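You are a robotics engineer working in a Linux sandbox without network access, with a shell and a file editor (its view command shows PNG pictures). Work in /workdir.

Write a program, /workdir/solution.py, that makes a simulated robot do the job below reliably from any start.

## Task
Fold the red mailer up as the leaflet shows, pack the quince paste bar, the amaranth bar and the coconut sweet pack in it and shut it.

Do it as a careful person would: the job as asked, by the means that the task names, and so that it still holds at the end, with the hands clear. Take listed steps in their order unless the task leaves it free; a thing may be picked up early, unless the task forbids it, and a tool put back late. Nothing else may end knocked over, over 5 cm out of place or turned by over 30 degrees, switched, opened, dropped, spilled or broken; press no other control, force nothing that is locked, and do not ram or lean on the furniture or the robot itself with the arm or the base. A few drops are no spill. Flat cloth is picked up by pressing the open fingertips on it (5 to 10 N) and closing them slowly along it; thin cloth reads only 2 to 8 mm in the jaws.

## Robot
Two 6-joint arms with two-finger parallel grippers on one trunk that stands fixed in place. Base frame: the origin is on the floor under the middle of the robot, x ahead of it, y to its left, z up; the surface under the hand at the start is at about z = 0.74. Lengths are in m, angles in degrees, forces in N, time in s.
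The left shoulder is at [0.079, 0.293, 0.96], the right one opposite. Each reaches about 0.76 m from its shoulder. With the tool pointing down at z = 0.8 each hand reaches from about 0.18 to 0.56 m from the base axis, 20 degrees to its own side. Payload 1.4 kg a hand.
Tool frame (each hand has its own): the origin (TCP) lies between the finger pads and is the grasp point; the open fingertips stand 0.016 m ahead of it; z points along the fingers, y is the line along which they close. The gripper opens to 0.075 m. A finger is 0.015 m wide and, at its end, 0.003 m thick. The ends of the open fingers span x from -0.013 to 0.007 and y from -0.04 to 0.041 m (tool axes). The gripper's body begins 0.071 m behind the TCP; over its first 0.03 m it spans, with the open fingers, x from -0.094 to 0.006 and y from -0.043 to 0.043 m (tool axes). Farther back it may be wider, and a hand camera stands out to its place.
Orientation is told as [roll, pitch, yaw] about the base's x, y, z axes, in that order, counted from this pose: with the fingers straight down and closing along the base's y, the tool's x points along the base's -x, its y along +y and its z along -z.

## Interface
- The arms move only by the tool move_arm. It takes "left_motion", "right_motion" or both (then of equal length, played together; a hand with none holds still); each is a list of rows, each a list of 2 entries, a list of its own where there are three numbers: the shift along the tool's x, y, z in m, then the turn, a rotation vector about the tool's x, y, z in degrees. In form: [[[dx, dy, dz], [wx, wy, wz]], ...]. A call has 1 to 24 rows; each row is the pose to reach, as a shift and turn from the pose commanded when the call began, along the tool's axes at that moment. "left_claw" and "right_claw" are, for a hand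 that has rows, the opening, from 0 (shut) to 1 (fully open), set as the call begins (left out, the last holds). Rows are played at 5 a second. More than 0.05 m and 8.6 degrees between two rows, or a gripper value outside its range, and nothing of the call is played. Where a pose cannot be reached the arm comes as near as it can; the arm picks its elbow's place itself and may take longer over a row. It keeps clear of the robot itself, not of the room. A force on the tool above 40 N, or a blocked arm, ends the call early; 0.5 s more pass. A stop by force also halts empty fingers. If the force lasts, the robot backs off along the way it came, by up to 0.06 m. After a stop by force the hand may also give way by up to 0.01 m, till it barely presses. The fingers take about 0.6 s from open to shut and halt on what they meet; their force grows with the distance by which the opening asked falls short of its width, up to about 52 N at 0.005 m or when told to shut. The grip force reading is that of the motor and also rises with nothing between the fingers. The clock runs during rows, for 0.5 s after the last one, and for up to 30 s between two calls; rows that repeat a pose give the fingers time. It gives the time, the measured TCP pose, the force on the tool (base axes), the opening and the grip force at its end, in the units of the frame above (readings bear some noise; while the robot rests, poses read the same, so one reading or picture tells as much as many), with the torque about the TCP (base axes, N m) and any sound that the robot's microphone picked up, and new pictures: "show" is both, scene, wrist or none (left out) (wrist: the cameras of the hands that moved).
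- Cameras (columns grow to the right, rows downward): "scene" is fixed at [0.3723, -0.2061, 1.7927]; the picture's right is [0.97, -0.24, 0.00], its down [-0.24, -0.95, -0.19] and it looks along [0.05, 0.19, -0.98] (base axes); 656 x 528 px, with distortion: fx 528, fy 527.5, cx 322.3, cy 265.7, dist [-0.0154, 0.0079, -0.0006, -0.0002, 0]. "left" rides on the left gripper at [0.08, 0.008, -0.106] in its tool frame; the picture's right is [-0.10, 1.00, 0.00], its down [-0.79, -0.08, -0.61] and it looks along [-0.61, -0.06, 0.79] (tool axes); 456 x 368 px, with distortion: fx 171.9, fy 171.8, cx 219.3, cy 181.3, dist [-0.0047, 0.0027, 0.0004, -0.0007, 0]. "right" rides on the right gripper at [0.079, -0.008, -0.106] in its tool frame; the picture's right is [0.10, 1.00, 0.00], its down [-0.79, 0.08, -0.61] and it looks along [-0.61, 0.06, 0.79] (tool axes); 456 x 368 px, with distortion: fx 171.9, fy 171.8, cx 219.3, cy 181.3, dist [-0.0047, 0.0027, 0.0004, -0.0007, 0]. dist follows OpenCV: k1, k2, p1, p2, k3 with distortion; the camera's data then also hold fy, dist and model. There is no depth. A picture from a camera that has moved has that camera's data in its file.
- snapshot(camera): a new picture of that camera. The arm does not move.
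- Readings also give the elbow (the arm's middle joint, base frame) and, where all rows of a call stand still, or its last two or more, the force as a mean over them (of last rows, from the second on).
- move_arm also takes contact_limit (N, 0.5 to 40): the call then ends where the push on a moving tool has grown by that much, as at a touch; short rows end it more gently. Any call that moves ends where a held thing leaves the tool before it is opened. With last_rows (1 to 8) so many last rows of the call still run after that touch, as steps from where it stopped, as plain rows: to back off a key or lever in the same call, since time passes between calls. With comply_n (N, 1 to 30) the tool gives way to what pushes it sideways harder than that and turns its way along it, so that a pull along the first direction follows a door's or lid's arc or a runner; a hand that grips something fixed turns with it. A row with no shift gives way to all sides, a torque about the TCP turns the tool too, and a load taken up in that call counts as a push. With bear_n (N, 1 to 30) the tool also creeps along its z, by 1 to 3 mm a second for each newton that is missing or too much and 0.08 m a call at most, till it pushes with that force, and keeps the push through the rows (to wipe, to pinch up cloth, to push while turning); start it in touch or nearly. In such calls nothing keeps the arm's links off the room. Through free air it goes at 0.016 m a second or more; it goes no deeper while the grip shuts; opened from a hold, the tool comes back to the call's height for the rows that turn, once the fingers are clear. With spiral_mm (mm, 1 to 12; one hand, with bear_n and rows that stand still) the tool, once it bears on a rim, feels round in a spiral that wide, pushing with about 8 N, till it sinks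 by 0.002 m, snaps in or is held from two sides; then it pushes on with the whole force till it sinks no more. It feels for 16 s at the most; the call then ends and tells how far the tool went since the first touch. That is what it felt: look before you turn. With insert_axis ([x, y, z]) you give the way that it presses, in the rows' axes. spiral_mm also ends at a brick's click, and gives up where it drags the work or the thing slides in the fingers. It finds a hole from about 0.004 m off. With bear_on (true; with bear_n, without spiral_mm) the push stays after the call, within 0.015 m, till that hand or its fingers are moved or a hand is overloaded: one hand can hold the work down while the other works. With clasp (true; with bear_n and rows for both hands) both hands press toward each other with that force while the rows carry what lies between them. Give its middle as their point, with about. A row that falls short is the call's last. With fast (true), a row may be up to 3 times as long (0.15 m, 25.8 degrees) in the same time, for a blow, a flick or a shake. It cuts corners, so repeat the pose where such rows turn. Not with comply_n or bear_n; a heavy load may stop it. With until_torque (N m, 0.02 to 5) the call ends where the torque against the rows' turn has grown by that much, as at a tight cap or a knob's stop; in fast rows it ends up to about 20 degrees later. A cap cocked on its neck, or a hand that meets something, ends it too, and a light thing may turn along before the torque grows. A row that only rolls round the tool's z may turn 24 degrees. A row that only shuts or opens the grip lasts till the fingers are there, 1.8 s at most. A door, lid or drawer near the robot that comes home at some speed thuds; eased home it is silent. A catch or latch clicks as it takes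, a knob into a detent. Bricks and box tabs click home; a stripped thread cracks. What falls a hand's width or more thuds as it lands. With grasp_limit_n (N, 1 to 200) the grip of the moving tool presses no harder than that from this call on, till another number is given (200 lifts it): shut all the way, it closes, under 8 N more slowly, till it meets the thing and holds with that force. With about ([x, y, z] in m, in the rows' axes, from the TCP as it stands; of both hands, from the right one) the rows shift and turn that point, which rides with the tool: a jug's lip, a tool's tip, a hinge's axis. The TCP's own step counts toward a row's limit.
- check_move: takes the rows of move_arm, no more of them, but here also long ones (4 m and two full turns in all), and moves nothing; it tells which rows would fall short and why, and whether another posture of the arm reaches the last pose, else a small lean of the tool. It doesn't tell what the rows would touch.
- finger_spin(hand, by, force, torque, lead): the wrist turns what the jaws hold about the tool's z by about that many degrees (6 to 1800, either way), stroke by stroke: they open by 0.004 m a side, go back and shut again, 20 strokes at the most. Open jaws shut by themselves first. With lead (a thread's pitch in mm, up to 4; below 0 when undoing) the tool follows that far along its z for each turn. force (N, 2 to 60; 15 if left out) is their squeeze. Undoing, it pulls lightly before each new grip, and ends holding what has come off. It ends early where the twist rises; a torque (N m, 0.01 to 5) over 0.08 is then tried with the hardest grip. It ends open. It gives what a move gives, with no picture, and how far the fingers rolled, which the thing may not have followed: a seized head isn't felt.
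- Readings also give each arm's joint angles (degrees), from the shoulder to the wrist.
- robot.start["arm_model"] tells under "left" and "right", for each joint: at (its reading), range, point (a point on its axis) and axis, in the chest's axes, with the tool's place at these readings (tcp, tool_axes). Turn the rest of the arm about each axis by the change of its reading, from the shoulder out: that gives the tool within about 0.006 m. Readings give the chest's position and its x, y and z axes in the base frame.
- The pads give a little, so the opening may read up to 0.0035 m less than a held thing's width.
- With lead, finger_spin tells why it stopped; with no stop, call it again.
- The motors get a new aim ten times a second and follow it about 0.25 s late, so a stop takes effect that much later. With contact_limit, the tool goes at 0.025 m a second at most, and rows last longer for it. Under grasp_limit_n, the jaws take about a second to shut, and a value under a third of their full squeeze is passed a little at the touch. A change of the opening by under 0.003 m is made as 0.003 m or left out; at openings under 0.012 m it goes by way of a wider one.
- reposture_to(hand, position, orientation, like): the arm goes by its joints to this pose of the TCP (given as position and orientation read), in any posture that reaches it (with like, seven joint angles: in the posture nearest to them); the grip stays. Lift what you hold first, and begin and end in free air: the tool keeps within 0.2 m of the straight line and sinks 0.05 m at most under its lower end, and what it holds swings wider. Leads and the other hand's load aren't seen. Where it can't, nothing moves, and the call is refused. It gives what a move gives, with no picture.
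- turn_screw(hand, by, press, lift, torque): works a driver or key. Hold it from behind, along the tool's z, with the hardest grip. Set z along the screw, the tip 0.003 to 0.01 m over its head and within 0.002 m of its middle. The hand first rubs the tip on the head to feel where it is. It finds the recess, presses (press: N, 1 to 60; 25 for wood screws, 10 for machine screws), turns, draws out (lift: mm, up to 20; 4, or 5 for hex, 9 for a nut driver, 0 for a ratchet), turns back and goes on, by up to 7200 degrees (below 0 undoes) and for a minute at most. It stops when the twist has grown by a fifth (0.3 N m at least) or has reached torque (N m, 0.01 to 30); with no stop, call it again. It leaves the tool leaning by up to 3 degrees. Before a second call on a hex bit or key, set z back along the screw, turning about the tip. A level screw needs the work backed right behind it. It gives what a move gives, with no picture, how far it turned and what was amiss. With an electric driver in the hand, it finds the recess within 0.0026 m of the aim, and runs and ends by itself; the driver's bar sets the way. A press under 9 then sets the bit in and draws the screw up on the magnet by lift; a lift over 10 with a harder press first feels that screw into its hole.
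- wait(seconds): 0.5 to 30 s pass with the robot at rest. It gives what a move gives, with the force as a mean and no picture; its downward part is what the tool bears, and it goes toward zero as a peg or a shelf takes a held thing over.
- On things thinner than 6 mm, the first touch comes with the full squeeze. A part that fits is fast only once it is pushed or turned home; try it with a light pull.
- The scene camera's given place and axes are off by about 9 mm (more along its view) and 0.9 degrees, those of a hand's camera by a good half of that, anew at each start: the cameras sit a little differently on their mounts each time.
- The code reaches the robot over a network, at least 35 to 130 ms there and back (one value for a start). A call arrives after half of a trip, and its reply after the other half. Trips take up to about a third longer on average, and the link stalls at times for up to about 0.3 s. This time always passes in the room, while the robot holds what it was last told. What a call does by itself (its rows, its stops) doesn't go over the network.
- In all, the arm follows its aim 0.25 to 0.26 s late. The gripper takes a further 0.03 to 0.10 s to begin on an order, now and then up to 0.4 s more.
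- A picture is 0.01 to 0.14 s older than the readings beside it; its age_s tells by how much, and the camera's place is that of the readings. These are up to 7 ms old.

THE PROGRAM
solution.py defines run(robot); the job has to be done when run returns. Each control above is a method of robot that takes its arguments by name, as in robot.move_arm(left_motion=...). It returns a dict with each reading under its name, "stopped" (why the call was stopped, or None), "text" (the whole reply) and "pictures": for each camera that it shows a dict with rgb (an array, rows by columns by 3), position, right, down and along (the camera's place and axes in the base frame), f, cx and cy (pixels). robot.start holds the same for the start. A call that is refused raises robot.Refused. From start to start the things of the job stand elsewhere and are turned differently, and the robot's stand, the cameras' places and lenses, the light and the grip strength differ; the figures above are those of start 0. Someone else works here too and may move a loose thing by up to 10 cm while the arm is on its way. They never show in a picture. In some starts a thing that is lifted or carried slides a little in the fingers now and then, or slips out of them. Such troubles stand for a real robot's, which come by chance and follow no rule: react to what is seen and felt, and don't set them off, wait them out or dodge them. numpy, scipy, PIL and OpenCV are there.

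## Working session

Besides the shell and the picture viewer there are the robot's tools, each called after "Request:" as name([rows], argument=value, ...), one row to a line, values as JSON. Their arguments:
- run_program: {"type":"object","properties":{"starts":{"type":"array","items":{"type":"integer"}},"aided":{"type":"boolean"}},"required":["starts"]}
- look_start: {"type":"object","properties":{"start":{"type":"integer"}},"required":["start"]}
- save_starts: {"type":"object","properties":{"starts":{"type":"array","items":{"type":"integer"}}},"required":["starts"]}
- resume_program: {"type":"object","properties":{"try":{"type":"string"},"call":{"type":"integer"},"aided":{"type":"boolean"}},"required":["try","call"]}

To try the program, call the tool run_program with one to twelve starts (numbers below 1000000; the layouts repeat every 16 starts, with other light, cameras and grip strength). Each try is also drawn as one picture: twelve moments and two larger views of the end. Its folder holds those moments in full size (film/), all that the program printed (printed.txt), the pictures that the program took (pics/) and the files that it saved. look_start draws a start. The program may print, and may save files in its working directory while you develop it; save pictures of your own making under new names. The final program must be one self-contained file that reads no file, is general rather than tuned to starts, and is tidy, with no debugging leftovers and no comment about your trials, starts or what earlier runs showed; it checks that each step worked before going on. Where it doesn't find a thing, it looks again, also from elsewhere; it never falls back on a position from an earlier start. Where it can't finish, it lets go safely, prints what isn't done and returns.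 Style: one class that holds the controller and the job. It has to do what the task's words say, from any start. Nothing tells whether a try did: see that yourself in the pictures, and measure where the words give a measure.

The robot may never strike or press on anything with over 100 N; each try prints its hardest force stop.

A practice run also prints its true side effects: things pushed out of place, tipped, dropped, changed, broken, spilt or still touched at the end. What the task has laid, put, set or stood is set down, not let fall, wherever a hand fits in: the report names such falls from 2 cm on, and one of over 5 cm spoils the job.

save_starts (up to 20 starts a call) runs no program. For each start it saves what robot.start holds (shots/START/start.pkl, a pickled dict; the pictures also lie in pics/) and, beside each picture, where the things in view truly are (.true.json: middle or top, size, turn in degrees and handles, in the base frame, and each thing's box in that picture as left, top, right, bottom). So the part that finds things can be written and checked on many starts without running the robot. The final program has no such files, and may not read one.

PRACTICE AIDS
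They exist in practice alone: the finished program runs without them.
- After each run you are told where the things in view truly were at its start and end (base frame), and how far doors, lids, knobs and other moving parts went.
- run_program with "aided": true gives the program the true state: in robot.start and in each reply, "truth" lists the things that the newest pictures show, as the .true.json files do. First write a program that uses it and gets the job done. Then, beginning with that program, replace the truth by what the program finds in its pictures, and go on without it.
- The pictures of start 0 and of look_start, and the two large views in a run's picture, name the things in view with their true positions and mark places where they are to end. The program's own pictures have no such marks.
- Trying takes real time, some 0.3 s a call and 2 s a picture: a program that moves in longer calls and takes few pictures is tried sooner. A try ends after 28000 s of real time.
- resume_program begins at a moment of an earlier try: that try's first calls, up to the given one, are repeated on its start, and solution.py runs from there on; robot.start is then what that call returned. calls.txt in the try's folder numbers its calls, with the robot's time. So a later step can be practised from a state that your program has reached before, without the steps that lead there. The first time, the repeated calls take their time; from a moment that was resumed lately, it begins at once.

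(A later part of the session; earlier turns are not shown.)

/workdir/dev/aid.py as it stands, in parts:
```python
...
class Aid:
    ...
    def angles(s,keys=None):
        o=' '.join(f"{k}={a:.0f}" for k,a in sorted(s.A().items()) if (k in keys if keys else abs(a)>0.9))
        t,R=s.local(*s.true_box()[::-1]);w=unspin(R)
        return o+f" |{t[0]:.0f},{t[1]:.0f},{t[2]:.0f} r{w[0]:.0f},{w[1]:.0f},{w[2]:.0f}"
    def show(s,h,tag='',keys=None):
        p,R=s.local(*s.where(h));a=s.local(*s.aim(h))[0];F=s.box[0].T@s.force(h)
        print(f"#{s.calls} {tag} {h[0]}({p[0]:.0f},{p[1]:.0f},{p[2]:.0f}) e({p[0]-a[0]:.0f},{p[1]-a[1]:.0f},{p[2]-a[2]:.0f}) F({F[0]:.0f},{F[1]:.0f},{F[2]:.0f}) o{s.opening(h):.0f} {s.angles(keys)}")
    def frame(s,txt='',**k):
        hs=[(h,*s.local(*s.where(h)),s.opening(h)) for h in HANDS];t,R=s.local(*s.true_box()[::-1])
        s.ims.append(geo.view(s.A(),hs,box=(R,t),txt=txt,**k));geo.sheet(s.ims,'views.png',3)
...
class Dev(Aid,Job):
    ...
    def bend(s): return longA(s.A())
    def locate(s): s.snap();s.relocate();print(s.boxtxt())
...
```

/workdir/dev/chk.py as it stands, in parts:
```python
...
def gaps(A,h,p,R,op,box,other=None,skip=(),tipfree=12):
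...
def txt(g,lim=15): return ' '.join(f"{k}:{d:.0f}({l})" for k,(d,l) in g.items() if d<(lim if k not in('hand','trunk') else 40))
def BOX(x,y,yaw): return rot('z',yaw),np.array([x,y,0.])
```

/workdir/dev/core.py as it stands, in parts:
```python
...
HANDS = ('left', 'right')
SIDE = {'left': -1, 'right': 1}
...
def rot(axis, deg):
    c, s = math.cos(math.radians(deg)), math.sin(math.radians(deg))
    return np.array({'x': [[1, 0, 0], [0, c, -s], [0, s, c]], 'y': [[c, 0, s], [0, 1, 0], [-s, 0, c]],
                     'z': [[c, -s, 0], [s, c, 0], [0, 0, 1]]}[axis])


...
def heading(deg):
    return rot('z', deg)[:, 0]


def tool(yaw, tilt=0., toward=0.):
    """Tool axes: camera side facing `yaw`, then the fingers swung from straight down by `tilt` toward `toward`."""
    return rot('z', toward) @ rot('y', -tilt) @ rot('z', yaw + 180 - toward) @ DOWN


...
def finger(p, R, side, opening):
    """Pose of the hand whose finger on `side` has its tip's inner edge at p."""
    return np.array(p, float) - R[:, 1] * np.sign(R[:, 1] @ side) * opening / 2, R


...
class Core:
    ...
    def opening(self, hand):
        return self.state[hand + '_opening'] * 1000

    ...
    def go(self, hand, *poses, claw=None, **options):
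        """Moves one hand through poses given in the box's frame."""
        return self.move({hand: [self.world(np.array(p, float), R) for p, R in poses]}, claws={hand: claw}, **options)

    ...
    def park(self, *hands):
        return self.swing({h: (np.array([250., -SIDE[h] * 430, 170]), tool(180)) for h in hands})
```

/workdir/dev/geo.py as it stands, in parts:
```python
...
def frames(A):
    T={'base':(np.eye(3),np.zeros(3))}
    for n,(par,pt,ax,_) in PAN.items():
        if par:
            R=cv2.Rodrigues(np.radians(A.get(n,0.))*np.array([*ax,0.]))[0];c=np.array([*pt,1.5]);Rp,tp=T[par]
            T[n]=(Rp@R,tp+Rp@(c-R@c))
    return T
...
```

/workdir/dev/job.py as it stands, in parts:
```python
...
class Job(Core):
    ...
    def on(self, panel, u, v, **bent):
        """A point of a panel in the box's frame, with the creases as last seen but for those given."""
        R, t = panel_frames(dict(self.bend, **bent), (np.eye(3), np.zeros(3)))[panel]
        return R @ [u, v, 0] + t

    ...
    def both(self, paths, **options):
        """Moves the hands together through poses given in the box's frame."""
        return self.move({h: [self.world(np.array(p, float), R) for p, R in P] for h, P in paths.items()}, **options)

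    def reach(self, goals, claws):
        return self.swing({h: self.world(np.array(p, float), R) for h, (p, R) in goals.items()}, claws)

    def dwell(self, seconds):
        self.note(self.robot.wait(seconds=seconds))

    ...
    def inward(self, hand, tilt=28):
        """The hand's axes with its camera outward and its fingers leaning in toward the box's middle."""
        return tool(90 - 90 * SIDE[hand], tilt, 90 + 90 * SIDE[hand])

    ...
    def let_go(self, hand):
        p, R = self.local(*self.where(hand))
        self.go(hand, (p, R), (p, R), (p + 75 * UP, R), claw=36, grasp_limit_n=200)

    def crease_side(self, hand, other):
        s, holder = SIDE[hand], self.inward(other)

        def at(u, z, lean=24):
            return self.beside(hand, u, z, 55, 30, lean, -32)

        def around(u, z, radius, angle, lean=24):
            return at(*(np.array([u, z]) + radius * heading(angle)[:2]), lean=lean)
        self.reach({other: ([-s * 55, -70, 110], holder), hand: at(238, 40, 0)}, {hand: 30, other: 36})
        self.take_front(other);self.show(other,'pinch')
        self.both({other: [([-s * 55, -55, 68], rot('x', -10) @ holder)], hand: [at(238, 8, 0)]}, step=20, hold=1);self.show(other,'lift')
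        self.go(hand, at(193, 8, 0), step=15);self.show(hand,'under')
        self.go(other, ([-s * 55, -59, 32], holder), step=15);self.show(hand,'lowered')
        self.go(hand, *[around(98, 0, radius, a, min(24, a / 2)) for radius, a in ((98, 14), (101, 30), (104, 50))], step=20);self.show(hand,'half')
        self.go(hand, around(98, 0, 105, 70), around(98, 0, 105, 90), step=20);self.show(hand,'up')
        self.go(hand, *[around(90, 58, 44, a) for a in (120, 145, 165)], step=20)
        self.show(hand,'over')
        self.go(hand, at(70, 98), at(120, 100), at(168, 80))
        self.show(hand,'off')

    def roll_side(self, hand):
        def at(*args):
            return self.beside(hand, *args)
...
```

```bash
cd /workdir/dev; cat > /tmp/t.py <<'E'
import sys;sys.path.insert(0,'/workdir/dev')
from chk import *
box=BOX(385,0,-90)
A=dict(F=88,B=86,L=-13,T=10,rfe=88,rbe=88,lfe=72,lbe=72)
def beside(u,z,tilt,op,lean,v,s=1): return finger([s*u,v,z],tool(270,tilt,90+90*s)@rot('y',-lean),[s,0,-.5],op)
for hu,ht in ((55,28),(62,34)):
  H=('left',[-hu,-59,35],tool(180,ht,0),3)
  print('holder',txt(gaps(A,'left',H[1],H[2],3,box,skip=['F']),20))
  for op in (30,50):
    for v in (-32,-15):
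      for u,z,t,l in ((172,8,55,0),(98,80,55,24),(68,96,55,24),(54,83,55,24),(47,69,55,24)):
        p,R=beside(u,z,t,op,l,v)
        print(op,v,u,z,txt(gaps(A,'right',p,R,op,box,H,skip=['ro','rt','ri'])))
E
python /tmp/t.py
```

```text
holder lfe:16(fin-1)
30 -32 172 8 table:11(fin-1)
30 -32 98 80 
30 -32 68 96 
30 -32 54 83 
30 -32 47 69 
30 -15 172 8 table:11(fin-1)
30 -15 98 80 
30 -15 68 96 
30 -15 54 83 
30 -15 47 69 
50 -32 172 8 table:11(fin-1)
50 -32 98 80 
50 -32 68 96 
50 -32 54 83 hand:31(fin+1/fin+1)
50 -32 47 69 hand:29(fin+1/fin+1)
50 -15 172 8 table:11(fin-1)
50 -15 98 80 
50 -15 68 96 
50 -15 54 83 hand:31(fin+1/fin+1)
50 -15 47 69 hand:32(fin+1/fin+1)
holder lfe:6(fin-1)
30 -32 172 8 table:11(fin-1)
30 -32 98 80 
30 -32 68 96 
30 -32 54 83 
30 -32 47 69 
30 -15 172 8 table:11(fin-1)
30 -15 98 80 
30 -15 68 96 
30 -15 54 83 
30 -15 47 69 
50 -32 172 8 table:11(fin-1)
50 -32 98 80 
50 -32 68 96 
50 -32 54 83 
50 -32 47 69 
50 -15 172 8 table:11(fin-1)
50 -15 98 80 
50 -15 68 96 
50 -15 54 83 
50 -15 47 69 
```

```bash
cd /workdir; python - <<'E'
s=open('dev/job.py').read()
s=s.replace("return self.beside(hand, u, z, 55, 30, lean, -32)","return self.beside(hand, u, z, 55, 48, lean, -32)").replace("{hand: 30, other: 36})","{hand: 48, other: 36})")
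s=s.replace("self.go(hand, at(193, 8, 0), step=15)","self.go(hand, at(170, 8, 0), step=15)")
s=s.replace("((98, 14), (101, 30), (104, 50))","((74, 16), (75, 32), (77, 50))")
s=s.replace("around(98, 0, 105, 70), around(98, 0, 105, 90), step=20)","around(98, 0, 80, 70), around(98, 0, 86, 90), step=20)")
s=s.replace("*[around(90, 58, 44, a) for a in (120, 145, 165)]","*[around(90, 58, 44, a) for a in (95, 120, 145, 165)]")
open('dev/job.py','w').write(s)
E
cat > solution.py <<'E'
import sys,time
sys.path.insert(0,'/workdir/dev')
from aid import *
def run(robot):
    b=Dev(robot,F=10,T=9);sh=b.show
    for h,o in (HANDS[::-1],HANDS):
        K=['F','B']+[h[0]+k for k in 'oti'];b.show=lambda h,t='':sh(h,t,K) if t not in('pinch','lift','backed','rolled','down') else 0
        b.crease_side(h,o)
        print(b.roll_side(h));b.let_go(o);b.locate()
    b.park('left','right');b.locate();print(b.calls,b.angles())
E
```

```text
(no output)
```

Request:
resume_program(try="050_start12", call=126, aided=true)

```text
start 12: the program ran to its end; ended at 274 s after 50 calls; force stops 0; side effects: none; picture: runs/054_start12/film.png
truly, at the start (base frame, m): red mailer middle [0.386, 0.015, 0.741], turned -84.0 degrees; quince paste bar middle [0.333, 0.281, 0.75], turned -149.0 degrees; red mailer inside top [0.39, 0.016, 0.743], turned -84.0 degrees; amaranth bar middle [0.581, 0.278, 0.749], turned 22.0 degrees; coconut sweet pack middle [0.531, -0.208, 0.749], turned -17.0 degrees; red mailer right front ear middle [0.314, -0.115, 0.741], turned to -0.0 degrees (shut 90.0, open 0.0); red mailer right outer wall middle [0.401, -0.112, 0.741], turned to -0.0 degrees (shut 90.0, open 0.0); red mailer right wall top middle [0.404, -0.144, 0.741], turned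 to 0.0 degrees (shut 90.0, open 0.0); red mailer right inner wall middle [0.408, -0.175, 0.741], turned to 0.0 degrees (shut 90.0, open 0.0); red mailer front wall middle [0.299, 0.005, 0.741], turned to 0.0 degrees (shut 90.0, open 0.0); red mailer right back ear middle [0.486, -0.096, 0.741], turned to 0.0 degrees (shut 90.0, open 0.0); red mailer left front ear middle [0.287, 0.126, 0.741], turned to -0.0 degrees (shut 90.0, open 0.0); red mailer left inner wall middle [0.365, 0.206, 0.741], turned to 0.0 degrees (shut 90.0, open 0.0); red mailer left wall top middle [0.369, 0.174, 0.741], turned to 0.0 degrees (shut 90.0, open 0.0); red mailer left outer wall middle [0.372, 0.142, 0.741], turned to -0.0 degrees (shut 90.0, open 0.0); red mailer back wall middle [0.474, 0.025, 0.741], turned to -0.0 degrees (shut 90.0, open 0.0)
truly, at the end (base frame, m): red mailer middle [0.385, -0.009, 0.741], turned -91.0 degrees; quince paste bar middle [0.333, 0.28, 0.75], turned -149.0 degrees; red mailer inside top [0.389, -0.009, 0.743], turned -91.0 degrees; amaranth bar middle [0.581, 0.278, 0.749], turned 22.0 degrees; coconut sweet pack middle [0.558, -0.218, 0.749], turned -44.0 degrees; red mailer right wall top middle [0.384, -0.105, 0.8], turned to 80.6 degrees (shut 90.0, open 0.0); red mailer right lid wing middle [0.458, -0.119, 0.857], turned to 0.4 degrees (shut 90.0, open 0.0); red mailer right outer wall middle [0.384, -0.108, 0.771], turned to 89.6 degrees (shut 90.0, open 0.0); red mailer right inner wall middle [0.384, -0.101, 0.772], turned to 98.6 degrees (shut 90.0, open 0.0); red mailer left wall top middle [0.387, 0.086, 0.8], turned to 80.4 degrees (shut 90.0, open 0.0); red mailer left front ear middle [0.353, 0.086, 0.77], turned to 89.5 degrees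 (shut 90.0, open 0.0); red mailer left outer wall middle [0.387, 0.089, 0.771], turned to 89.6 degrees (shut 90.0, open 0.0); red mailer right back ear middle [0.418, -0.105, 0.77], turned to 89.5 degrees (shut 90.0, open 0.0); red mailer left lid wing middle [0.461, 0.098, 0.856], turned to 0.1 degrees (shut 90.0, open 0.0); red mailer left inner wall middle [0.387, 0.082, 0.772], turned to 98.7 degrees (shut 90.0, open 0.0); red mailer left back ear middle [0.42, 0.085, 0.77], turned to 89.5 degrees (shut 90.0, open 0.0)
truly, parts that move: red mailer right front ear turns from 90 (shut) to 0 (open) degrees: -0 at the start, -0 to 90.4 on the way, 89.5 at the end; red mailer right outer wall turns from 90 (shut) to 0 (open) degrees: -0 at the start, -0 to 90.5 on the way, 89.6 at the end; red mailer right wall top turns from 90 (shut) to 0 (open) degrees: 0 at the start, 0 to 98.7 on the way, 80.6 at the end; red mailer right inner wall turns from 90 (shut) to 0 (open) degrees: 0 at the start, 0 to 109 on the way, 98.6 at the end; red mailer front wall turns from 90 (shut) to 0 (open) degrees: 0 at the start, 0 to 90.4 on the way, 88.9 at the end; red mailer right back ear turns from 90 (shut) to 0 (open) degrees: 0 at the start, 0 to 94.5 on the way, 89.5 at the end; red mailer left front ear turns from 90 (shut) to 0 (open) degrees: -0 at the start, -0 to 90 on the way, 89.5 at the end; red mailer left inner wall turns from 90 (shut) to 0 (open) degrees: 0 at the start, 0 to 106.7 on the way, 98.7 at the end
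#6 under r(160,-34,26) e(4,-2,-1) F(2,-1,0) o48 B=87 F=87 ri=4 ro=8 rt=4 |-8,-7,17 r-13,2,0
#7 lowered r(160,-34,26) e(4,-2,-1) F(1,-0,-0) o48 B=86 F=90 ri=7 ro=9 rt=8 |0,2,1 r0,0,-0
#8 half r(139,-31,76) e(5,1,-3) F(2,2,-2) o48 B=80 F=88 ri=3 ro=46 rt=5 |2,6,1 r0,-0,-1
#9 up r(87,-34,105) e(3,-2,-0) F(2,1,-2) o48 B=80 F=88 ri=3 ro=90 rt=4 |2,6,1 r-0,-0,-1
#10 over r(34,-32,92) e(1,-0,3) F(2,-3,3) o48 B=81 F=88 ri=13 ro=90 rt=68 |2,6,1 r0,-0,-1
#11 off r(156,-33,101) e(1,-1,2) F(-0,-2,2) o48 B=81 F=88 ri=1 ro=44 rt=32 |2,6,1 r0,0,-1
#17 shut r(95,-14,27) e(0,1,3) F(0,0,7) o8 B=86 F=87 ri=109 ro=90 rt=71 |0,8,1 r0,-0,0
#20 drag r(96,-13,21) e(2,2,4) F(2,-2,7) o9 B=86 F=88 ri=107 ro=90 rt=73 |1,8,0 r-0,0,0
   ># 23 heard: click, click
#23 drag r(97,-16,23) e(2,-1,6) F(1,-4,18) o9 B=87 F=88 ri=100 ro=90 rt=81 |1,8,0 r-0,0,0
True
box 384,-6 yaw -90.8
#31 under l(-158,-34,26) e(-1,-2,-1) F(-2,2,-3) o48 B=88 F=89 li=4 lo=7 lt=4 |9,-7,19 r-12,-2,-1
#32 lowered l(-157,-34,26) e(-1,-2,-1) F(-1,1,-1) o48 B=88 F=90 li=6 lo=9 lt=6 |4,-1,2 r0,1,-0
#33 half l(-140,-30,71) e(-6,2,-8) F(-2,3,-2) o48 B=88 F=88 li=3 lo=37 lt=5 |3,3,3 r0,1,-0
#34 up l(-86,-33,103) e(-1,-1,-2) F(-2,0,-2) o48 B=88 F=89 li=3 lo=87 lt=4 |2,2,3 r0,1,0
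#35 over l(-33,-32,92) e(1,0,3) F(-2,0,3) o48 B=88 F=89 li=11 lo=90 lt=73 |3,2,2 r0,1,0
#36 off l(-153,-33,101) e(2,-1,1) F(1,-1,0) o48 B=88 F=89 li=1 lo=44 lt=34 |3,2,2 r-0,1,0
#42 shut l(-89,-12,27) e(5,3,3) F(1,1,4) o9 B=88 F=88 li=107 lo=90 lt=74 |5,3,1 r0,-0,-0
   ># 44 heard: click, click
#45 drag l(-92,-15,24) e(3,-0,7) F(-1,-5,20) o9 B=88 F=89 li=100 lo=90 lt=80 |3,2,0 r0,-0,0
True
box 385,-9 yaw -90.7
box 385,-9 yaw -90.8
50 B=88 F=89 L=-14 T=11 lbe=90 lfe=90 li=99 lo=90 lt=80 rbe=90 rfe=90 ri=99 ro=90 rt=81 |0,0,0 r-0,-0,-0
```

```bash
cd /workdir
cat > /tmp/t.py <<'E'
import sys;sys.path.insert(0,'/workdir/dev')
from chk import *
box=BOX(385,0,-90)
A=dict(F=88,B=88,L=-10,T=10,rfe=90,rbe=90,lfe=90,lbe=90,ro=90,lo=90,rt=80,lt=80,ri=100,li=100)
Rl,tl=geo.frames(A)['L']
def lidpose(u,s,n,tilt,cam,op):
    # n: in front of the lid; front finger at the point
    R=rot('x',A['B']+A['L']-90)@tool(cam,tilt,180)
    return finger(Rl@[u,117+s,1.5+n]+tl,R,[0,-1,0],op)
for cam in (0,180):
  for tilt in (50,65,80,90):
    print('cam',cam,'tilt',tilt)
    for u,s,n,w,op in ((150,60,-15,0,50),(122,60,-5,0,50),(88,60,36,90,50),(57,60,22,140,50),(57,60,6,178,9)):
        p,R=lidpose(u,s,n,tilt,cam,op)
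        g=gaps(dict(A,rw=w),'right',p,R,op,box)
        print('  ',u,n,txt(g),'|room %.0f'%g['room'][0],g['room'][1] if u==88 else '')
E
python /tmp/t.py
```

```text
cam 0 tilt 50
   150 -15 rw:11(fin+1) |room 17 
   122 -5 rw:-1(fin+1) |room 24 
   88 36 L:12(fin-1) T:13(fin-1) rw:-0(fin+1) |room 36 [ 14  39  84  52  39 -68]
   57 22 T:5(body) rw:-1(fin+1) |room 37 
   57 6 L:1(fin-1) T:-1(fin+1) rw:2(fin-1) |room 38 
cam 0 tilt 65
   150 -15  |room 19 
   122 -5 rw:-1(fin+1) |room 22 
   88 36 L:13(fin-1) rw:1(fin+1) |room 23 [  9  39  94  39  25 -68]
   57 22 T:12(fin+1) rw:-1(fin+1) |room 23 
   57 6 L:1(fin-1) T:-1(fin+1) rw:2(fin-1) |room 24 
cam 0 tilt 80
   150 -15 room:9([  -2   61   65   78   11 -103]) |room 9 
   122 -5 rw:-1(fin+1) room:8([  1  53  80  53  10 -83]) |room 8 
   88 36 rw:8(fin+1) room:9([  6  39 105  14  11 -55]) |room 9 [  6  39 105  14  11 -55]
   57 22 rw:1(fin+1) room:11([ 10  41 106  -6  13 -38]) |room 11 
   57 6 L:1(fin-1) T:2(fin-1) rw:2(fin-1) room:11([ 10  40 107  -6  13 -38]) |room 11 
cam 0 tilt 90
   150 -15 table:15(cam) room:-59([  -4   87   36  147    4 -168]) |room -59 
   122 -5 rw:-1(fin+1) room:-54([   0   82   47  142    0 -168]) |room -54 
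   88 36 rw:11(fin+1) room:3([  5  49 120 -79   5  12]) |room 3 [  5  49 120 -79   5  12]
   57 22 rw:4(fin+1) room:7([  9  51 115 -77   9  12]) |room 7 
   57 6 L:1(fin-1) T:9(fin-1) rw:1(fin-1) room:7([  9  51 116 -77   9  12]) |room 7 
cam 180 tilt 50
   150 -15  |room 21 
   122 -5 rw:-1(fin-1) |room 26 
   88 36 L:13(fin+1) rw:4(fin-1) |room 18 [  7  43  93  47  39 100]
   57 22 rw:-1(fin-1) room:12([ 10  46  89  44  39 106]) |room 12 
   57 6 L:1(fin+1) rw:2(fin+1) room:11([ 11  45  91  43  39 107]) |room 11 
cam 180 tilt 65
   150 -15  |room 22 
   122 -5 rw:-1(fin-1) |room 23 
   88 36 L:14(fin+1) rw:7(fin-1) |room 17 [  4  47  99  36  24 101]
   57 22 rw:1(fin-1) room:7([  9  48  97  27  25 111]) |room 7 
   57 6 L:1(fin+1) rw:2(fin+1) room:7([  9  48  99  27  25 111]) |room 7 
cam 180 tilt 80
   150 -15 room:10([-4 72 67 75 12 68]) |room 10 
   122 -5 rw:-1(fin-1) room:8([-1 64 81 52 10 85]) |room 8 
   88 36 rw:10(fin-1) room:4([  4  51 107  10  10 114]) |room 4 [  4  51 107  10  10 114]
   57 22 rw:5(fin-1) room:-17([  8  52 109 -14  12 135]) |room -17 
   57 6 B:14(fin+1) L:1(fin+1) ro:13(fin+1) rt:13(fin-1) rw:2(fin+1) room:-18([  8  52 111 -15  12 136]) |room -18 
cam 180 tilt 90
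   150 -15 table:8(fin+1) room:-50([ -4  97  35 138   4  12]) |room -50 
   122 -5 table:10(fin+1) rw:-1(fin-1) room:-44([  0  92  46 132   0  12]) |room -44 
   88 36 rw:11(fin-1) room:-50([   5   66  117  -94    5 -168]) |room -50 [   5   66  117  -94    5 -168]
   57 22 rbe:7(fin-1) ro:3(fin-1) rt:3(fin-1) ri:7(fin-1) rw:4(fin-1) room:-50([   9   68  112  -90    9 -168]) |room -50 
   57 6 B:3(fin+1) L:1(fin+1) rbe:4(fin+1) ro:0(fin-1) rt:0(fin-1) ri:6(fin-1) rw:1(fin+1) room:-50([   9   67  114  -91    9 -168]) |room -50 
```

```bash
cd /workdir; cat >> dev/job.py <<'E'

    def fold_wings(self):
        lid, hinge = rot('x', self.bend['back'] + self.bend['lid'] - 90), self.on('lid', 0, 116.9)

        def at(hand, u, ahead, opening):
            return finger(hinge + lid @ [SIDE[hand] * u, -ahead, 60], lid @ self.inward(hand, 66), lid @ [0, -1, 0], opening)

        def fold(hand):
            self.go(hand, at(hand, 123, -10, 48), *[at(hand, *(heading(a)[:2] * 35 + (87, 0)), 48) for a in range(10, 150, 22)], step=20);self.show(hand,'swept')
            self.go(hand, at(hand, 60, 6, 9), claw=0, grasp_limit_n=14, hold=3);self.show(hand,'flat')
        self.reach({'left': at('left', 175, 24, 48), 'right': at('right', 175, -14, 48)}, {h: 48 for h in HANDS})
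        self.go('left', at('left', 62, 24, 48))
        self.go('left', at('left', 62, 2, 4), claw=0, grasp_limit_n=25, hold=3);self.show('left','hold')
        fold('right')
        self.go('left', at('left', 62, 24, 48), at('left', 155, 24, 48), at('left', 155, -14, 48), claw=48, grasp_limit_n=200)
        fold('left')
        self.both({h: [at(h, 60, 40, 75), at(h, 72, 60, 75), at(h, 175, 60, 75)] for h in HANDS}, claws={h: 75 for h in HANDS}, grasp_limit_n=200)
E
cat > solution.py <<'E'
import sys,time
sys.path.insert(0,'/workdir/dev')
from aid import *
def run(robot):
    b=Dev(robot,F=10,T=9);sh=b.show
    K=['B','L','T','lw','rw'];b.show=lambda h,t='':(sh(h,t,K),b.frame())
    b.fold_wings();b.locate();print(b.calls,b.angles(K));b.dwell(3);print(b.calls,b.angles(K))
    b.park('left','right');b.locate();print(b.calls,b.angles(K))
E
```

```text
(no output)
```

Request:
resume_program(try="054_start12", call=176, aided=true)

```text
start 12: the program ran to its end; ended at 303 s after 14 calls; force stops 0; side effects: none; picture: runs/055_start12/film.png
truly, at the start (base frame, m): red mailer middle [0.386, 0.015, 0.741], turned -84.0 degrees; quince paste bar middle [0.333, 0.281, 0.75], turned -149.0 degrees; red mailer inside top [0.39, 0.016, 0.743], turned -84.0 degrees; amaranth bar middle [0.581, 0.278, 0.749], turned 22.0 degrees; coconut sweet pack middle [0.531, -0.208, 0.749], turned -17.0 degrees; red mailer right front ear middle [0.314, -0.115, 0.741], turned to -0.0 degrees (shut 90.0, open 0.0); red mailer right outer wall middle [0.401, -0.112, 0.741], turned to -0.0 degrees (shut 90.0, open 0.0); red mailer right wall top middle [0.404, -0.144, 0.741], turned to 0.0 degrees (shut 90.0, open 0.0); red mailer right inner wall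 middle [0.408, -0.175, 0.741], turned to 0.0 degrees (shut 90.0, open 0.0); red mailer front wall middle [0.299, 0.005, 0.741], turned to 0.0 degrees (shut 90.0, open 0.0); red mailer right back ear middle [0.486, -0.096, 0.741], turned to 0.0 degrees (shut 90.0, open 0.0); red mailer left front ear middle [0.287, 0.126, 0.741], turned to -0.0 degrees (shut 90.0, open 0.0); red mailer left inner wall middle [0.365, 0.206, 0.741], turned to 0.0 degrees (shut 90.0, open 0.0); red mailer left wall top middle [0.369, 0.174, 0.741], turned to 0.0 degrees (shut 90.0, open 0.0); red mailer left outer wall middle [0.372, 0.142, 0.741], turned to -0.0 degrees (shut 90.0, open 0.0); red mailer back wall middle [0.474, 0.025, 0.741], turned to -0.0 degrees (shut 90.0, open 0.0)
truly, at the end (base frame, m): red mailer middle [0.319, -0.009, 0.741], turned -89.0 degrees; quince paste bar middle [0.333, 0.28, 0.75], turned -149.0 degrees; red mailer inside top [0.323, -0.009, 0.743], turned -89.0 degrees; amaranth bar middle [0.581, 0.278, 0.749], turned 22.0 degrees; coconut sweet pack middle [0.558, -0.218, 0.749], turned -44.0 degrees; red mailer right lid wing middle [0.386, -0.116, 0.858], turned to 15.9 degrees (shut 90.0, open 0.0); red mailer right wall top middle [0.32, -0.104, 0.8], turned to 80.6 degrees (shut 90.0, open 0.0); red mailer left lid wing middle [0.387, 0.1, 0.857], turned to 1.4 degrees (shut 90.0, open 0.0); red mailer right outer wall middle [0.32, -0.108, 0.771], turned to 89.6 degrees (shut 90.0, open 0.0); red mailer right inner wall middle [0.32, -0.1, 0.772], turned to 98.6 degrees (shut 90.0, open 0.0); red mailer left wall top middle [0.317, 0.086, 0.8], turned to 80.9 degrees (shut 90.0, open 0.0); red mailer right back ear middle [0.353, -0.104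, 0.769], turned to 89.5 degrees (shut 90.0, open 0.0); red mailer left front ear middle [0.284, 0.086, 0.77], turned to 89.5 degrees (shut 90.0, open 0.0); red mailer left outer wall middle [0.317, 0.089, 0.771], turned to 89.6 degrees (shut 90.0, open 0.0); red mailer left inner wall middle [0.317, 0.082, 0.772], turned to 98.3 degrees (shut 90.0, open 0.0); red mailer left back ear middle [0.35, 0.087, 0.769], turned to 89.5 degrees (shut 90.0, open 0.0)
truly, parts that move: red mailer right front ear turns from 90 (shut) to 0 (open) degrees: -0 at the start, -0 to 90.4 on the way, 89.5 at the end; red mailer right outer wall turns from 90 (shut) to 0 (open) degrees: -0 at the start, -0 to 90.5 on the way, 89.6 at the end; red mailer right wall top turns from 90 (shut) to 0 (open) degrees: 0 at the start, 0 to 98.7 on the way, 80.6 at the end; red mailer right inner wall turns from 90 (shut) to 0 (open) degrees: 0 at the start, 0 to 109 on the way, 98.6 at the end; red mailer front wall turns from 90 (shut) to 0 (open) degrees: 0 at the start, 0 to 90 on the way, 89.1 at the end; red mailer right back ear turns from 90 (shut) to 0 (open) degrees: 0 at the start, 0 to 94.5 on the way, 89.5 at the end; red mailer left front ear turns from 90 (shut) to 0 (open) degrees: -0 at the start, -0 to 90 on the way, 89.5 at the end; red mailer left inner wall turns from 90 (shut) to 0 (open) degrees: 0 at the start, 0 to 111 on the way, 98.3 at the end
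#4 hold l(-61,76,117) e(1,-2,-0) F(-0,-0,0) o2 B=89 L=-14 T=11 lw=0 rw=0 |3,-2,1 r-1,0,-0
#5 swept r(77,86,110) e(17,6,-7) F(17,-2,2) o47 B=89 L=-13 T=11 lw=2 rw=35 |-15,-17,5 r-4,0,-3
#6 flat r(66,80,114) e(6,4,-4) F(8,2,-0) o0 B=89 L=-13 T=11 lw=2 rw=16 |-5,-11,3 r-2,-0,-2
#8 swept l(-58,78,117) e(1,-1,1) F(0,-3,0) o48 B=90 L=-12 T=11 lw=2 rw=16 |9,-32,0 r-0,0,7
#9 flat l(-59,74,117) e(1,-1,-0) F(-0,2,-1) o25 B=90 L=-12 T=11 lw=2 rw=16 |9,-32,0 r-0,0,7
box 319,-9 yaw -89.1
11 B=90 L=-11 T=11 lw=1 rw=16 |0,0,0 r0,0,-0
12 B=90 L=-11 T=11 lw=1 rw=16 |0,0,0 r0,0,-0
box 319,-9 yaw -89.1
14 B=90 L=-11 T=11 lw=1 rw=16 |0,0,0 r-0,-0,-0
```

View /workdir/runs/055_start12/views.png

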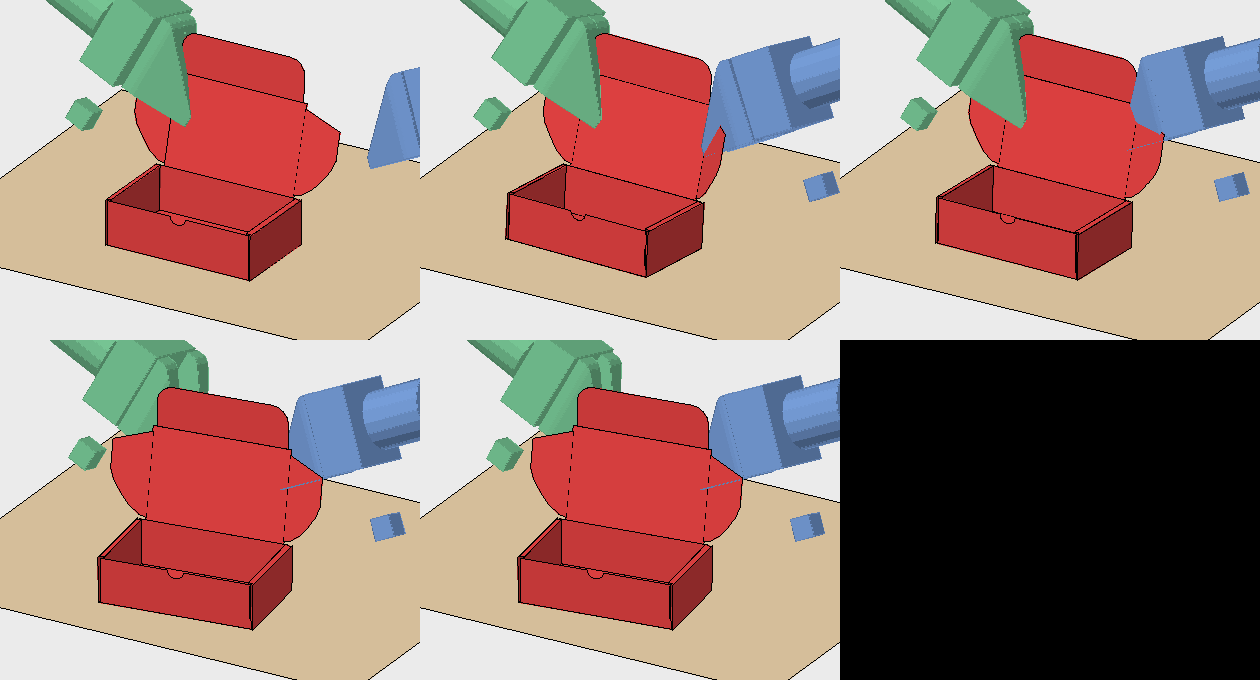

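```bash
cd /workdir; python - <<'E'
s=open('dev/job.py').read()
s=s.replace("""self.go(hand, at(hand, 123, -10, 48), *[at(hand, *(heading(a)[:2] * 35 + (87, 0)), 48) for a in range(10, 150, 22)], step=20);self.show(hand,'swept')""",
"""self.go(hand, *[at(hand, *p, 48) for p in ((118, -10), (118, 20), (116, 43))], step=20);self.show(hand,'a')
            self.go(hand, *[at(hand, *p, 48) for p in ((107, 49), (96, 46), (84, 38))], step=20);self.show(hand,'b')
            self.go(hand, *[at(hand, *p, 48) for p in ((71, 27), (59, 15))], step=20);self.show(hand,'swept')""")
s=s.replace("hold=3);self.show(hand,'flat')\n","hold=3);self.show(hand,'flat')\n            assert self.opening(hand)>3\n")
open('dev/job.py','w').write(s)
E
```

```text
(no output)
```

Request:
resume_program(try="054_start12", call=176, aided=true)

```text
start 12: the program ran to its end; ended at 308 s after 18 calls; force stops 0; side effects: none; picture: runs/056_start12/film.png
truly, at the start (base frame, m): red mailer middle [0.386, 0.015, 0.741], turned -84.0 degrees; quince paste bar middle [0.333, 0.281, 0.75], turned -149.0 degrees; red mailer inside top [0.39, 0.016, 0.743], turned -84.0 degrees; amaranth bar middle [0.581, 0.278, 0.749], turned 22.0 degrees; coconut sweet pack middle [0.531, -0.208, 0.749], turned -17.0 degrees; red mailer right front ear middle [0.314, -0.115, 0.741], turned to -0.0 degrees (shut 90.0, open 0.0); red mailer right outer wall middle [0.401, -0.112, 0.741], turned to -0.0 degrees (shut 90.0, open 0.0); red mailer right wall top middle [0.404, -0.144, 0.741], turned to 0.0 degrees (shut 90.0, open 0.0); red mailer right inner wall middle [0.408, -0.175, 0.741], turned to 0.0 degrees (shut 90.0, open 0.0); red mailer front wall middle [0.299, 0.005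, 0.741], turned to 0.0 degrees (shut 90.0, open 0.0); red mailer right back ear middle [0.486, -0.096, 0.741], turned to 0.0 degrees (shut 90.0, open 0.0); red mailer left front ear middle [0.287, 0.126, 0.741], turned to -0.0 degrees (shut 90.0, open 0.0); red mailer left inner wall middle [0.365, 0.206, 0.741], turned to 0.0 degrees (shut 90.0, open 0.0); red mailer left wall top middle [0.369, 0.174, 0.741], turned to 0.0 degrees (shut 90.0, open 0.0); red mailer left outer wall middle [0.372, 0.142, 0.741], turned to -0.0 degrees (shut 90.0, open 0.0); red mailer back wall middle [0.474, 0.025, 0.741], turned to -0.0 degrees (shut 90.0, open 0.0)
truly, at the end (base frame, m): red mailer middle [0.385, -0.01, 0.741], turned -92.0 degrees; quince paste bar middle [0.333, 0.28, 0.75], turned -149.0 degrees; red mailer inside top [0.389, -0.01, 0.743], turned -92.0 degrees; amaranth bar middle [0.581, 0.278, 0.749], turned 22.0 degrees; coconut sweet pack middle [0.558, -0.218, 0.749], turned -44.0 degrees; red mailer right wall top middle [0.382, -0.105, 0.8], turned to 80.6 degrees (shut 90.0, open 0.0); red mailer right outer wall middle [0.381, -0.108, 0.771], turned to 89.6 degrees (shut 90.0, open 0.0); red mailer right inner wall middle [0.382, -0.101, 0.772], turned to 98.6 degrees (shut 90.0, open 0.0); red mailer left wall top middle [0.389, 0.086, 0.8], turned to 81.0 degrees (shut 90.0, open 0.0); red mailer right lid wing middle [0.437, -0.094, 0.862], turned to 102.8 degrees (shut 90.0, open 0.0); red mailer right back ear middle [0.415, -0.106, 0.77], turned to 89.5 degrees (shut 90.0, open 0.0); red mailer left outer wall middle [0.389, 0.089, 0.771], turned to 89.6 degrees (shut 90.0, open 0.0); red mailer left lid wing middle [0.465, 0.096, 0.856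], turned to -1.4 degrees (shut 90.0, open 0.0); red mailer left inner wall middle [0.389, 0.082, 0.772], turned to 98.2 degrees (shut 90.0, open 0.0)
truly, parts that move: red mailer right front ear turns from 90 (shut) to 0 (open) degrees: -0 at the start, -0 to -0 on the way, -0 at the end; red mailer right outer wall turns from 90 (shut) to 0 (open) degrees: -0 at the start, -0 to 89.6 on the way, 89.6 at the end; red mailer right wall top turns from 90 (shut) to 0 (open) degrees: 0 at the start, 0 to 80.6 on the way, 80.6 at the end; red mailer right inner wall turns from 90 (shut) to 0 (open) degrees: 0 at the start, 0 to 98.6 on the way, 98.6 at the end; red mailer front wall turns from 90 (shut) to 0 (open) degrees: 0 at the start, 0 to 0 on the way, 0 at the end; red mailer right back ear turns from 90 (shut) to 0 (open) degrees: 0 at the start, 0 to 89.5 on the way, 89.5 at the end; red mailer left front ear turns from 90 (shut) to 0 (open) degrees: -0 at the start, -0 to -0 on the way, -0 at the end; red mailer left inner wall turns from 90 (shut) to 0 (open) degrees: 0 at the start, 0 to 98.3 on the way, 98.2 at the end
#4 hold l(-61,76,117) e(1,-1,-0) F(-0,0,0) o2 B=89 L=-14 T=11 lw=0 rw=0 |3,-1,1 r-0,0,-0
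#5 a r(118,68,120) e(2,9,-2) F(1,7,-1) o47 B=89 L=-14 T=11 lw=1 rw=20 |1,-20,5 r-2,-1,-5
#6 b r(89,63,118) e(5,-1,-3) F(1,-4,1) o48 B=89 L=-14 T=11 lw=1 rw=92 |-3,-10,3 r-2,-0,-2
#7 swept r(64,81,114) e(5,-5,-1) F(2,-6,1) o48 B=89 L=-12 T=11 lw=1 rw=151 |-1,-4,3 r-2,0,-0
#8 flat r(62,71,118) e(2,-5,0) F(1,2,-1) o24 B=89 L=-12 T=11 lw=1 rw=149 |0,-0,2 r-2,0,0
#10 a l(-116,59,121) e(-0,-0,-1) F(-2,5,-1) o48 B=89 L=-13 T=11 lw=2 rw=172 |-2,1,2 r-1,0,-3
#11 b l(-84,62,121) e(-0,-2,0) F(0,-4,0) o48 B=89 L=-13 T=11 lw=2 rw=172 |-3,1,2 r-1,-0,-3
#12 swept l(-59,84,115) e(-0,-1,0) F(-2,-6,2) o48 B=89 L=-13 T=11 lw=-0 rw=172 |-3,2,2 r-1,-0,-4
#13 flat l(-60,77,116) e(-0,1,-1) F(-2,2,-0) o3 B=89 L=-14 T=11 lw=4 rw=172 |-0,-0,1 r-0,-0,-1
box 385,-10 yaw -92.3
15 B=89 L=-14 T=11 lw=-1 rw=103 |0,0,0 r-0,-0,-0
16 B=89 L=-14 T=11 lw=-1 rw=103 |0,0,0 r-0,-0,-0
box 385,-10 yaw -92.3
18 B=89 L=-14 T=11 lw=-1 rw=103 |0,0,0 r-0,-0,-0
```

```bash
cd /workdir; python - <<'E'
s=open('dev/job.py').read()
s=s[:s.index("    def fold_wings(self):")]+'''    def fold_wing(self, hand, other):
        lid, hinge = rot('x', self.bend['back'] + self.bend['lid'] - 90), self.on('lid', 0, 116.9)

        def at(hand, u, ahead, opening=48):
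            place = [SIDE[hand] * u, -ahead, 116 if hand == other else 60]
            return finger(hinge + lid @ place, lid @ self.inward(hand, 66), lid @ [0, -1, 0], opening)
        self.reach({other: at(other, 160, 24), hand: at(hand, 175, -26)}, {h: 48 for h in HANDS})
        self.both({other: [at(other, 60, 24)], hand: [at(hand, 118, -26)]})
        self.go(other, at(other, 60, 2, 4), claw=0, hold=3);self.show(other,'hold')
        self.go(hand, *[at(hand, *p) for p in ((118, 20), (116, 43), (107, 49), (96, 46), (84, 38), (71, 27), (59, 15))], step=20);self.show(hand,'swept')
        self.go(hand, at(hand, 60, 6, 9), claw=0, grasp_limit_n=20, hold=3);self.show(hand,'flat')
        self.go(hand, at(hand, 60, 36, 75), at(hand, 70, 62, 75), at(hand, 175, 62, 75), claw=75, grasp_limit_n=200)
        self.go(other, at(other, 60, 24), at(other, 60, 24), at(other, 160, 24), claw=48)
'''
open('dev/job.py','w').write(s)
E
cat > solution.py <<'E'
import sys,time
sys.path.insert(0,'/workdir/dev')
from aid import *
def run(robot):
    b=Dev(robot,F=10,T=9);sh=b.show
    K=['B','L','T','lw','rw'];b.show=lambda h,t='':(sh(h,t,K),b.frame())
    for h,o in (HANDS[::-1],HANDS):
        b.fold_wing(h,o);b.locate();print(b.calls,b.angles(K))
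    b.park('left','right');b.locate();print(b.calls,b.angles(K))
E
```

```text
(no output)
```

Request:
resume_program(try="054_start12", call=176, aided=true)

```text
start 12: the program ran to its end; ended at 307 s after 19 calls; force stops 0; side effects: none; picture: runs/057_start12/film.png
truly, at the start (base frame, m): red mailer middle [0.386, 0.015, 0.741], turned -84.0 degrees; quince paste bar middle [0.333, 0.281, 0.75], turned -149.0 degrees; red mailer inside top [0.39, 0.016, 0.743], turned -84.0 degrees; amaranth bar middle [0.581, 0.278, 0.749], turned 22.0 degrees; coconut sweet pack middle [0.531, -0.208, 0.749], turned -17.0 degrees; red mailer right front ear middle [0.314, -0.115, 0.741], turned to -0.0 degrees (shut 90.0, open 0.0); red mailer right outer wall middle [0.401, -0.112, 0.741], turned to -0.0 degrees (shut 90.0, open 0.0); red mailer right wall top middle [0.404, -0.144, 0.741], turned to 0.0 degrees (shut 90.0, open 0.0); red mailer right inner wall middle [0.408, -0.175, 0.741], turned to 0.0 degrees (shut 90.0, open 0.0); red mailer front wall middle [0.299, 0.005, 0.741], turned to 0.0 degrees (shut 90.0, open 0.0); red mailer right back ear middle [0.486, -0.096, 0.741], turned to 0.0 degrees (shut 90.0, open 0.0); red mailer left front ear middle [0.287, 0.126, 0.741], turned to -0.0 degrees (shut 90.0, open 0.0); red mailer left inner wall middle [0.365, 0.206, 0.741], turned to 0.0 degrees (shut 90.0, open 0.0); red mailer left wall top middle [0.369, 0.174, 0.741], turned to 0.0 degrees (shut 90.0, open 0.0); red mailer left outer wall middle [0.372, 0.142, 0.741], turned to -0.0 degrees (shut 90.0, open 0.0); red mailer back wall middle [0.474, 0.025, 0.741], turned to -0.0 degrees (shut 90.0, open 0.0)
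truly, at the end (base frame, m): red mailer middle [0.362, -0.006, 0.741], turned -91.0 degrees; quince paste bar middle [0.333, 0.28, 0.75], turned -149.0 degrees; red mailer inside top [0.366, -0.006, 0.743], turned -91.0 degrees; amaranth bar middle [0.581, 0.278, 0.749], turned 22.0 degrees; coconut sweet pack middle [0.558, -0.218, 0.749], turned -44.0 degrees; red mailer right wall top middle [0.361, -0.101, 0.8], turned to 80.6 degrees (shut 90.0, open 0.0); red mailer right lid wing middle [0.415, -0.099, 0.861], turned to 77.6 degrees (shut 90.0, open 0.0); red mailer right outer wall middle [0.361, -0.105, 0.771], turned to 89.6 degrees (shut 90.0, open 0.0); red mailer left wall top middle [0.364, 0.089, 0.8], turned to 80.9 degrees (shut 90.0, open 0.0); red mailer right inner wall middle [0.361, -0.097, 0.772], turned to 98.6 degrees (shut 90.0, open 0.0); red mailer left outer wall middle [0.364, 0.092, 0.771], turned to 89.6 degrees (shut 90.0, open 0.0); red mailer left lid wing middle [0.417, 0.083, 0.862], turned to 82.2 degrees (shut 90.0, open 0.0); red mailer left inner wall middle [0.364, 0.085, 0.772], turned to 98.3 degrees (shut 90.0, open 0.0); red mailer right back ear middle [0.394, -0.102, 0.77], turned to 89.5 degrees (shut 90.0, open 0.0); red mailer left back ear middle [0.397, 0.088, 0.77], turned to 89.5 degrees (shut 90.0, open 0.0)
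truly, parts that move: red mailer right front ear turns from 90 (shut) to 0 (open) degrees: -0 at the start, -0 to -0 on the way, -0 at the end; red mailer right outer wall turns from 90 (shut) to 0 (open) degrees: -0 at the start, -0 to 89.6 on the way, 89.6 at the end; red mailer right wall top turns from 90 (shut) to 0 (open) degrees: 0 at the start, 0 to 80.6 on the way, 80.6 at the end; red mailer right inner wall turns from 90 (shut) to 0 (open) degrees: 0 at the start, 0 to 98.6 on the way, 98.6 at the end; red mailer front wall turns from 90 (shut) to 0 (open) degrees: 0 at the start, 0 to 0 on the way, 0 at the end; red mailer right back ear turns from 90 (shut) to 0 (open) degrees: 0 at the start, 0 to 89.5 on the way, 89.5 at the end; red mailer left front ear turns from 90 (shut) to 0 (open) degrees: -0 at the start, -0 to -0 on the way, -0 at the end; red mailer left inner wall turns from 90 (shut) to 0 (open) degrees: 0 at the start, 0 to 98.3 on the way, 98.3 at the end
#4 hold l(-58,91,171) e(2,-1,0) F(0,-2,0) o2 B=89 L=-14 T=4 lw=0 rw=0 |-3,-12,6 r-3,0,-1
#5 swept r(66,80,110) e(7,-6,-5) F(2,-8,2) o48 B=89 L=-9 T=8 lw=0 rw=137 |-13,-27,17 r-13,2,1
#6 flat r(62,70,118) e(2,-6,0) F(2,0,-0) o22 B=89 L=-9 T=8 lw=0 rw=144 |-10,-23,16 r-12,1,1
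box 370,-2 yaw -91.2
9 B=89 L=-13 T=7 lw=0 rw=78 |0,0,0 r0,-0,0
#12 hold r(61,86,172) e(1,-2,0) F(-0,-1,-0) o2 B=89 L=-14 T=3 lw=0 rw=78 |1,-10,3 r-1,-0,-0
#13 swept l(-62,77,114) e(-3,-6,-2) F(-2,-6,1) o48 B=89 L=-12 T=6 lw=149 rw=78 |7,-20,9 r-7,-1,-1
#14 flat l(-61,68,117) e(-1,-5,-1) F(-1,1,-0) o19 B=89 L=-12 T=5 lw=151 rw=78 |6,-11,7 r-5,-1,-1
box 362,-6 yaw -91.0
17 B=89 L=-13 T=7 lw=82 rw=78 |0,0,0 r0,0,-0
box 362,-6 yaw -90.9
19 B=89 L=-13 T=7 lw=82 rw=78 |0,0,0 r0,-0,0
```

```bash
cd /workdir; python - <<'E'
s=open('dev/job.py').read()
s=s[:s.index("    def fold_wing(self")]+'''    def fold_wing(self, hand, other):
        lid, hinge = rot('x', self.bend['back'] + self.bend['lid'] - 90), self.on('lid', 0, 116.9)

        def at(u, ahead, opening=48, up=60, hand=hand, tilt=66):
            return finger(hinge + lid @ [SIDE[hand] * u, -ahead, up], lid @ self.inward(hand, tilt), lid @ [0, -1, 0], opening)

        def holder(back, opening):
            return at(46 + .82 * back, opening / 2, opening, 88 + .57 * back, other, 55)
        self.reach({other: holder(110, 48), hand: at(175, -26)}, {h: 48 for h in HANDS})
        self.both({other: [holder(0, 48)], hand: [at(118, -26)]})
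        self.go(other, holder(0, 0), claw=0, hold=3);self.show(other,'hold')
        self.go(hand, *[at(*p) for p in ((118, 20), (116, 43), (107, 49), (96, 46), (84, 38), (71, 27), (59, 15))], step=20);self.show(hand,'swept')
        self.go(hand, at(60, 6, 9), claw=0, grasp_limit_n=20, hold=5);self.show(hand,'flat')
        self.go(hand, at(60, 36, 75), at(70, 62, 75), at(175, 62, 75), claw=75, grasp_limit_n=200)
        self.go(other, holder(0, 48), holder(0, 48), holder(110, 48), claw=48)
'''
open('dev/job.py','w').write(s)
E
```

```text
(no output)
```

Request:
resume_program(try="054_start12", call=176, aided=true)

```text
start 12: the program ran to its end; ended at 308 s after 19 calls; force stops 0; side effects: none; picture: runs/058_start12/film.png
truly, at the start (base frame, m): red mailer middle [0.386, 0.015, 0.741], turned -84.0 degrees; quince paste bar middle [0.333, 0.281, 0.75], turned -149.0 degrees; red mailer inside top [0.39, 0.016, 0.743], turned -84.0 degrees; amaranth bar middle [0.581, 0.278, 0.749], turned 22.0 degrees; coconut sweet pack middle [0.531, -0.208, 0.749], turned -17.0 degrees; red mailer right front ear middle [0.314, -0.115, 0.741], turned to -0.0 degrees (shut 90.0, open 0.0); red mailer right outer wall middle [0.401, -0.112, 0.741], turned to -0.0 degrees (shut 90.0, open 0.0); red mailer right wall top middle [0.404, -0.144, 0.741], turned to 0.0 degrees (shut 90.0, open 0.0); red mailer right inner wall middle [0.408, -0.175, 0.741], turned to 0.0 degrees (shut 90.0, open 0.0); red mailer front wall middle [0.299, 0.005, 0.741], turned to 0.0 degrees (shut 90.0, open 0.0); red mailer right back ear middle [0.486, -0.096, 0.741], turned to 0.0 degrees (shut 90.0, open 0.0); red mailer left front ear middle [0.287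, 0.126, 0.741], turned to -0.0 degrees (shut 90.0, open 0.0); red mailer left inner wall middle [0.365, 0.206, 0.741], turned to 0.0 degrees (shut 90.0, open 0.0); red mailer left wall top middle [0.369, 0.174, 0.741], turned to 0.0 degrees (shut 90.0, open 0.0); red mailer left outer wall middle [0.372, 0.142, 0.741], turned to -0.0 degrees (shut 90.0, open 0.0); red mailer back wall middle [0.474, 0.025, 0.741], turned to -0.0 degrees (shut 90.0, open 0.0)
truly, at the end (base frame, m): red mailer middle [0.383, -0.008, 0.741], turned -91.0 degrees; quince paste bar middle [0.333, 0.28, 0.75], turned -149.0 degrees; red mailer inside top [0.387, -0.008, 0.743], turned -91.0 degrees; amaranth bar middle [0.581, 0.278, 0.749], turned 22.0 degrees; coconut sweet pack middle [0.558, -0.218, 0.749], turned -44.0 degrees; red mailer right wall top middle [0.381, -0.103, 0.8], turned to 80.6 degrees (shut 90.0, open 0.0); red mailer right outer wall middle [0.381, -0.106, 0.771], turned to 89.6 degrees (shut 90.0, open 0.0); red mailer left wall top middle [0.385, 0.088, 0.8], turned to 80.9 degrees (shut 90.0, open 0.0); red mailer right lid wing middle [0.434, -0.096, 0.862], turned to 89.3 degrees (shut 90.0, open 0.0); red mailer right inner wall middle [0.381, -0.099, 0.772], turned to 98.6 degrees (shut 90.0, open 0.0); red mailer left outer wall middle [0.385, 0.091, 0.771], turned to 89.6 degrees (shut 90.0, open 0.0); red mailer left lid wing middle [0.437, 0.082, 0.861], turned to 81.5 degrees (shut 90.0, open 0.0); red mailer right back ear middle [0.414, -0.103, 0.769], turned to 89.5 degrees (shut 90.0, open 0.0); red mailer left inner wall middle [0.384, 0.084, 0.772], turned to 98.3 degrees (shut 90.0, open 0.0)
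truly, parts that move: red mailer right front ear turns from 90 (shut) to 0 (open) degrees: -0 at the start, -0 to -0 on the way, -0 at the end; red mailer right outer wall turns from 90 (shut) to 0 (open) degrees: -0 at the start, -0 to 89.6 on the way, 89.6 at the end; red mailer right wall top turns from 90 (shut) to 0 (open) degrees: 0 at the start, 0 to 80.6 on the way, 80.6 at the end; red mailer right inner wall turns from 90 (shut) to 0 (open) degrees: 0 at the start, 0 to 98.6 on the way, 98.6 at the end; red mailer front wall turns from 90 (shut) to 0 (open) degrees: 0 at the start, 0 to 0 on the way, 0 at the end; red mailer right back ear turns from 90 (shut) to 0 (open) degrees: 0 at the start, 0 to 89.5 on the way, 89.5 at the end; red mailer left front ear turns from 90 (shut) to 0 (open) degrees: -0 at the start, -0 to -0 on the way, -0 at the end; red mailer left inner wall turns from 90 (shut) to 0 (open) degrees: 0 at the start, 0 to 98.3 on the way, 98.3 at the end
#4 hold l(-45,84,144) e(1,-1,0) F(-0,-2,0) o2 B=89 L=-13 T=3 lw=0 rw=0 |-2,-3,2 r-1,-0,-1
#5 swept r(65,81,112) e(6,-5,-2) F(3,-5,2) o48 B=89 L=-10 T=3 lw=0 rw=145 |-9,-11,7 r-6,0,-0
#6 flat r(63,74,117) e(3,-2,-0) F(1,1,-0) o5 B=89 L=-13 T=3 lw=0 rw=172 |-4,-0,2 r-1,-0,-1
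box 386,-5 yaw -91.1
9 B=89 L=-13 T=8 lw=0 rw=89 |0,0,0 r0,-0,0
#12 hold r(47,80,146) e(1,-2,1) F(-0,2,1) o2 B=89 L=-13 T=3 lw=0 rw=89 |1,-4,1 r0,0,1
#13 swept l(-61,78,114) e(-2,-6,-1) F(-1,-6,2) o49 B=89 L=-10 T=3 lw=149 rw=89 |5,-9,5 r-4,0,0
#14 flat l(-60,68,117) e(-0,-5,-1) F(-2,0,-0) o25 B=89 L=-11 T=3 lw=148 rw=89 |4,-4,4 r-3,-0,-0
box 383,-8 yaw -91.1
17 B=89 L=-13 T=8 lw=82 rw=89 |0,0,0 r0,-0,0
box 383,-8 yaw -91.1
19 B=89 L=-13 T=8 lw=82 rw=89 |0,0,0 r0,-0,0
```

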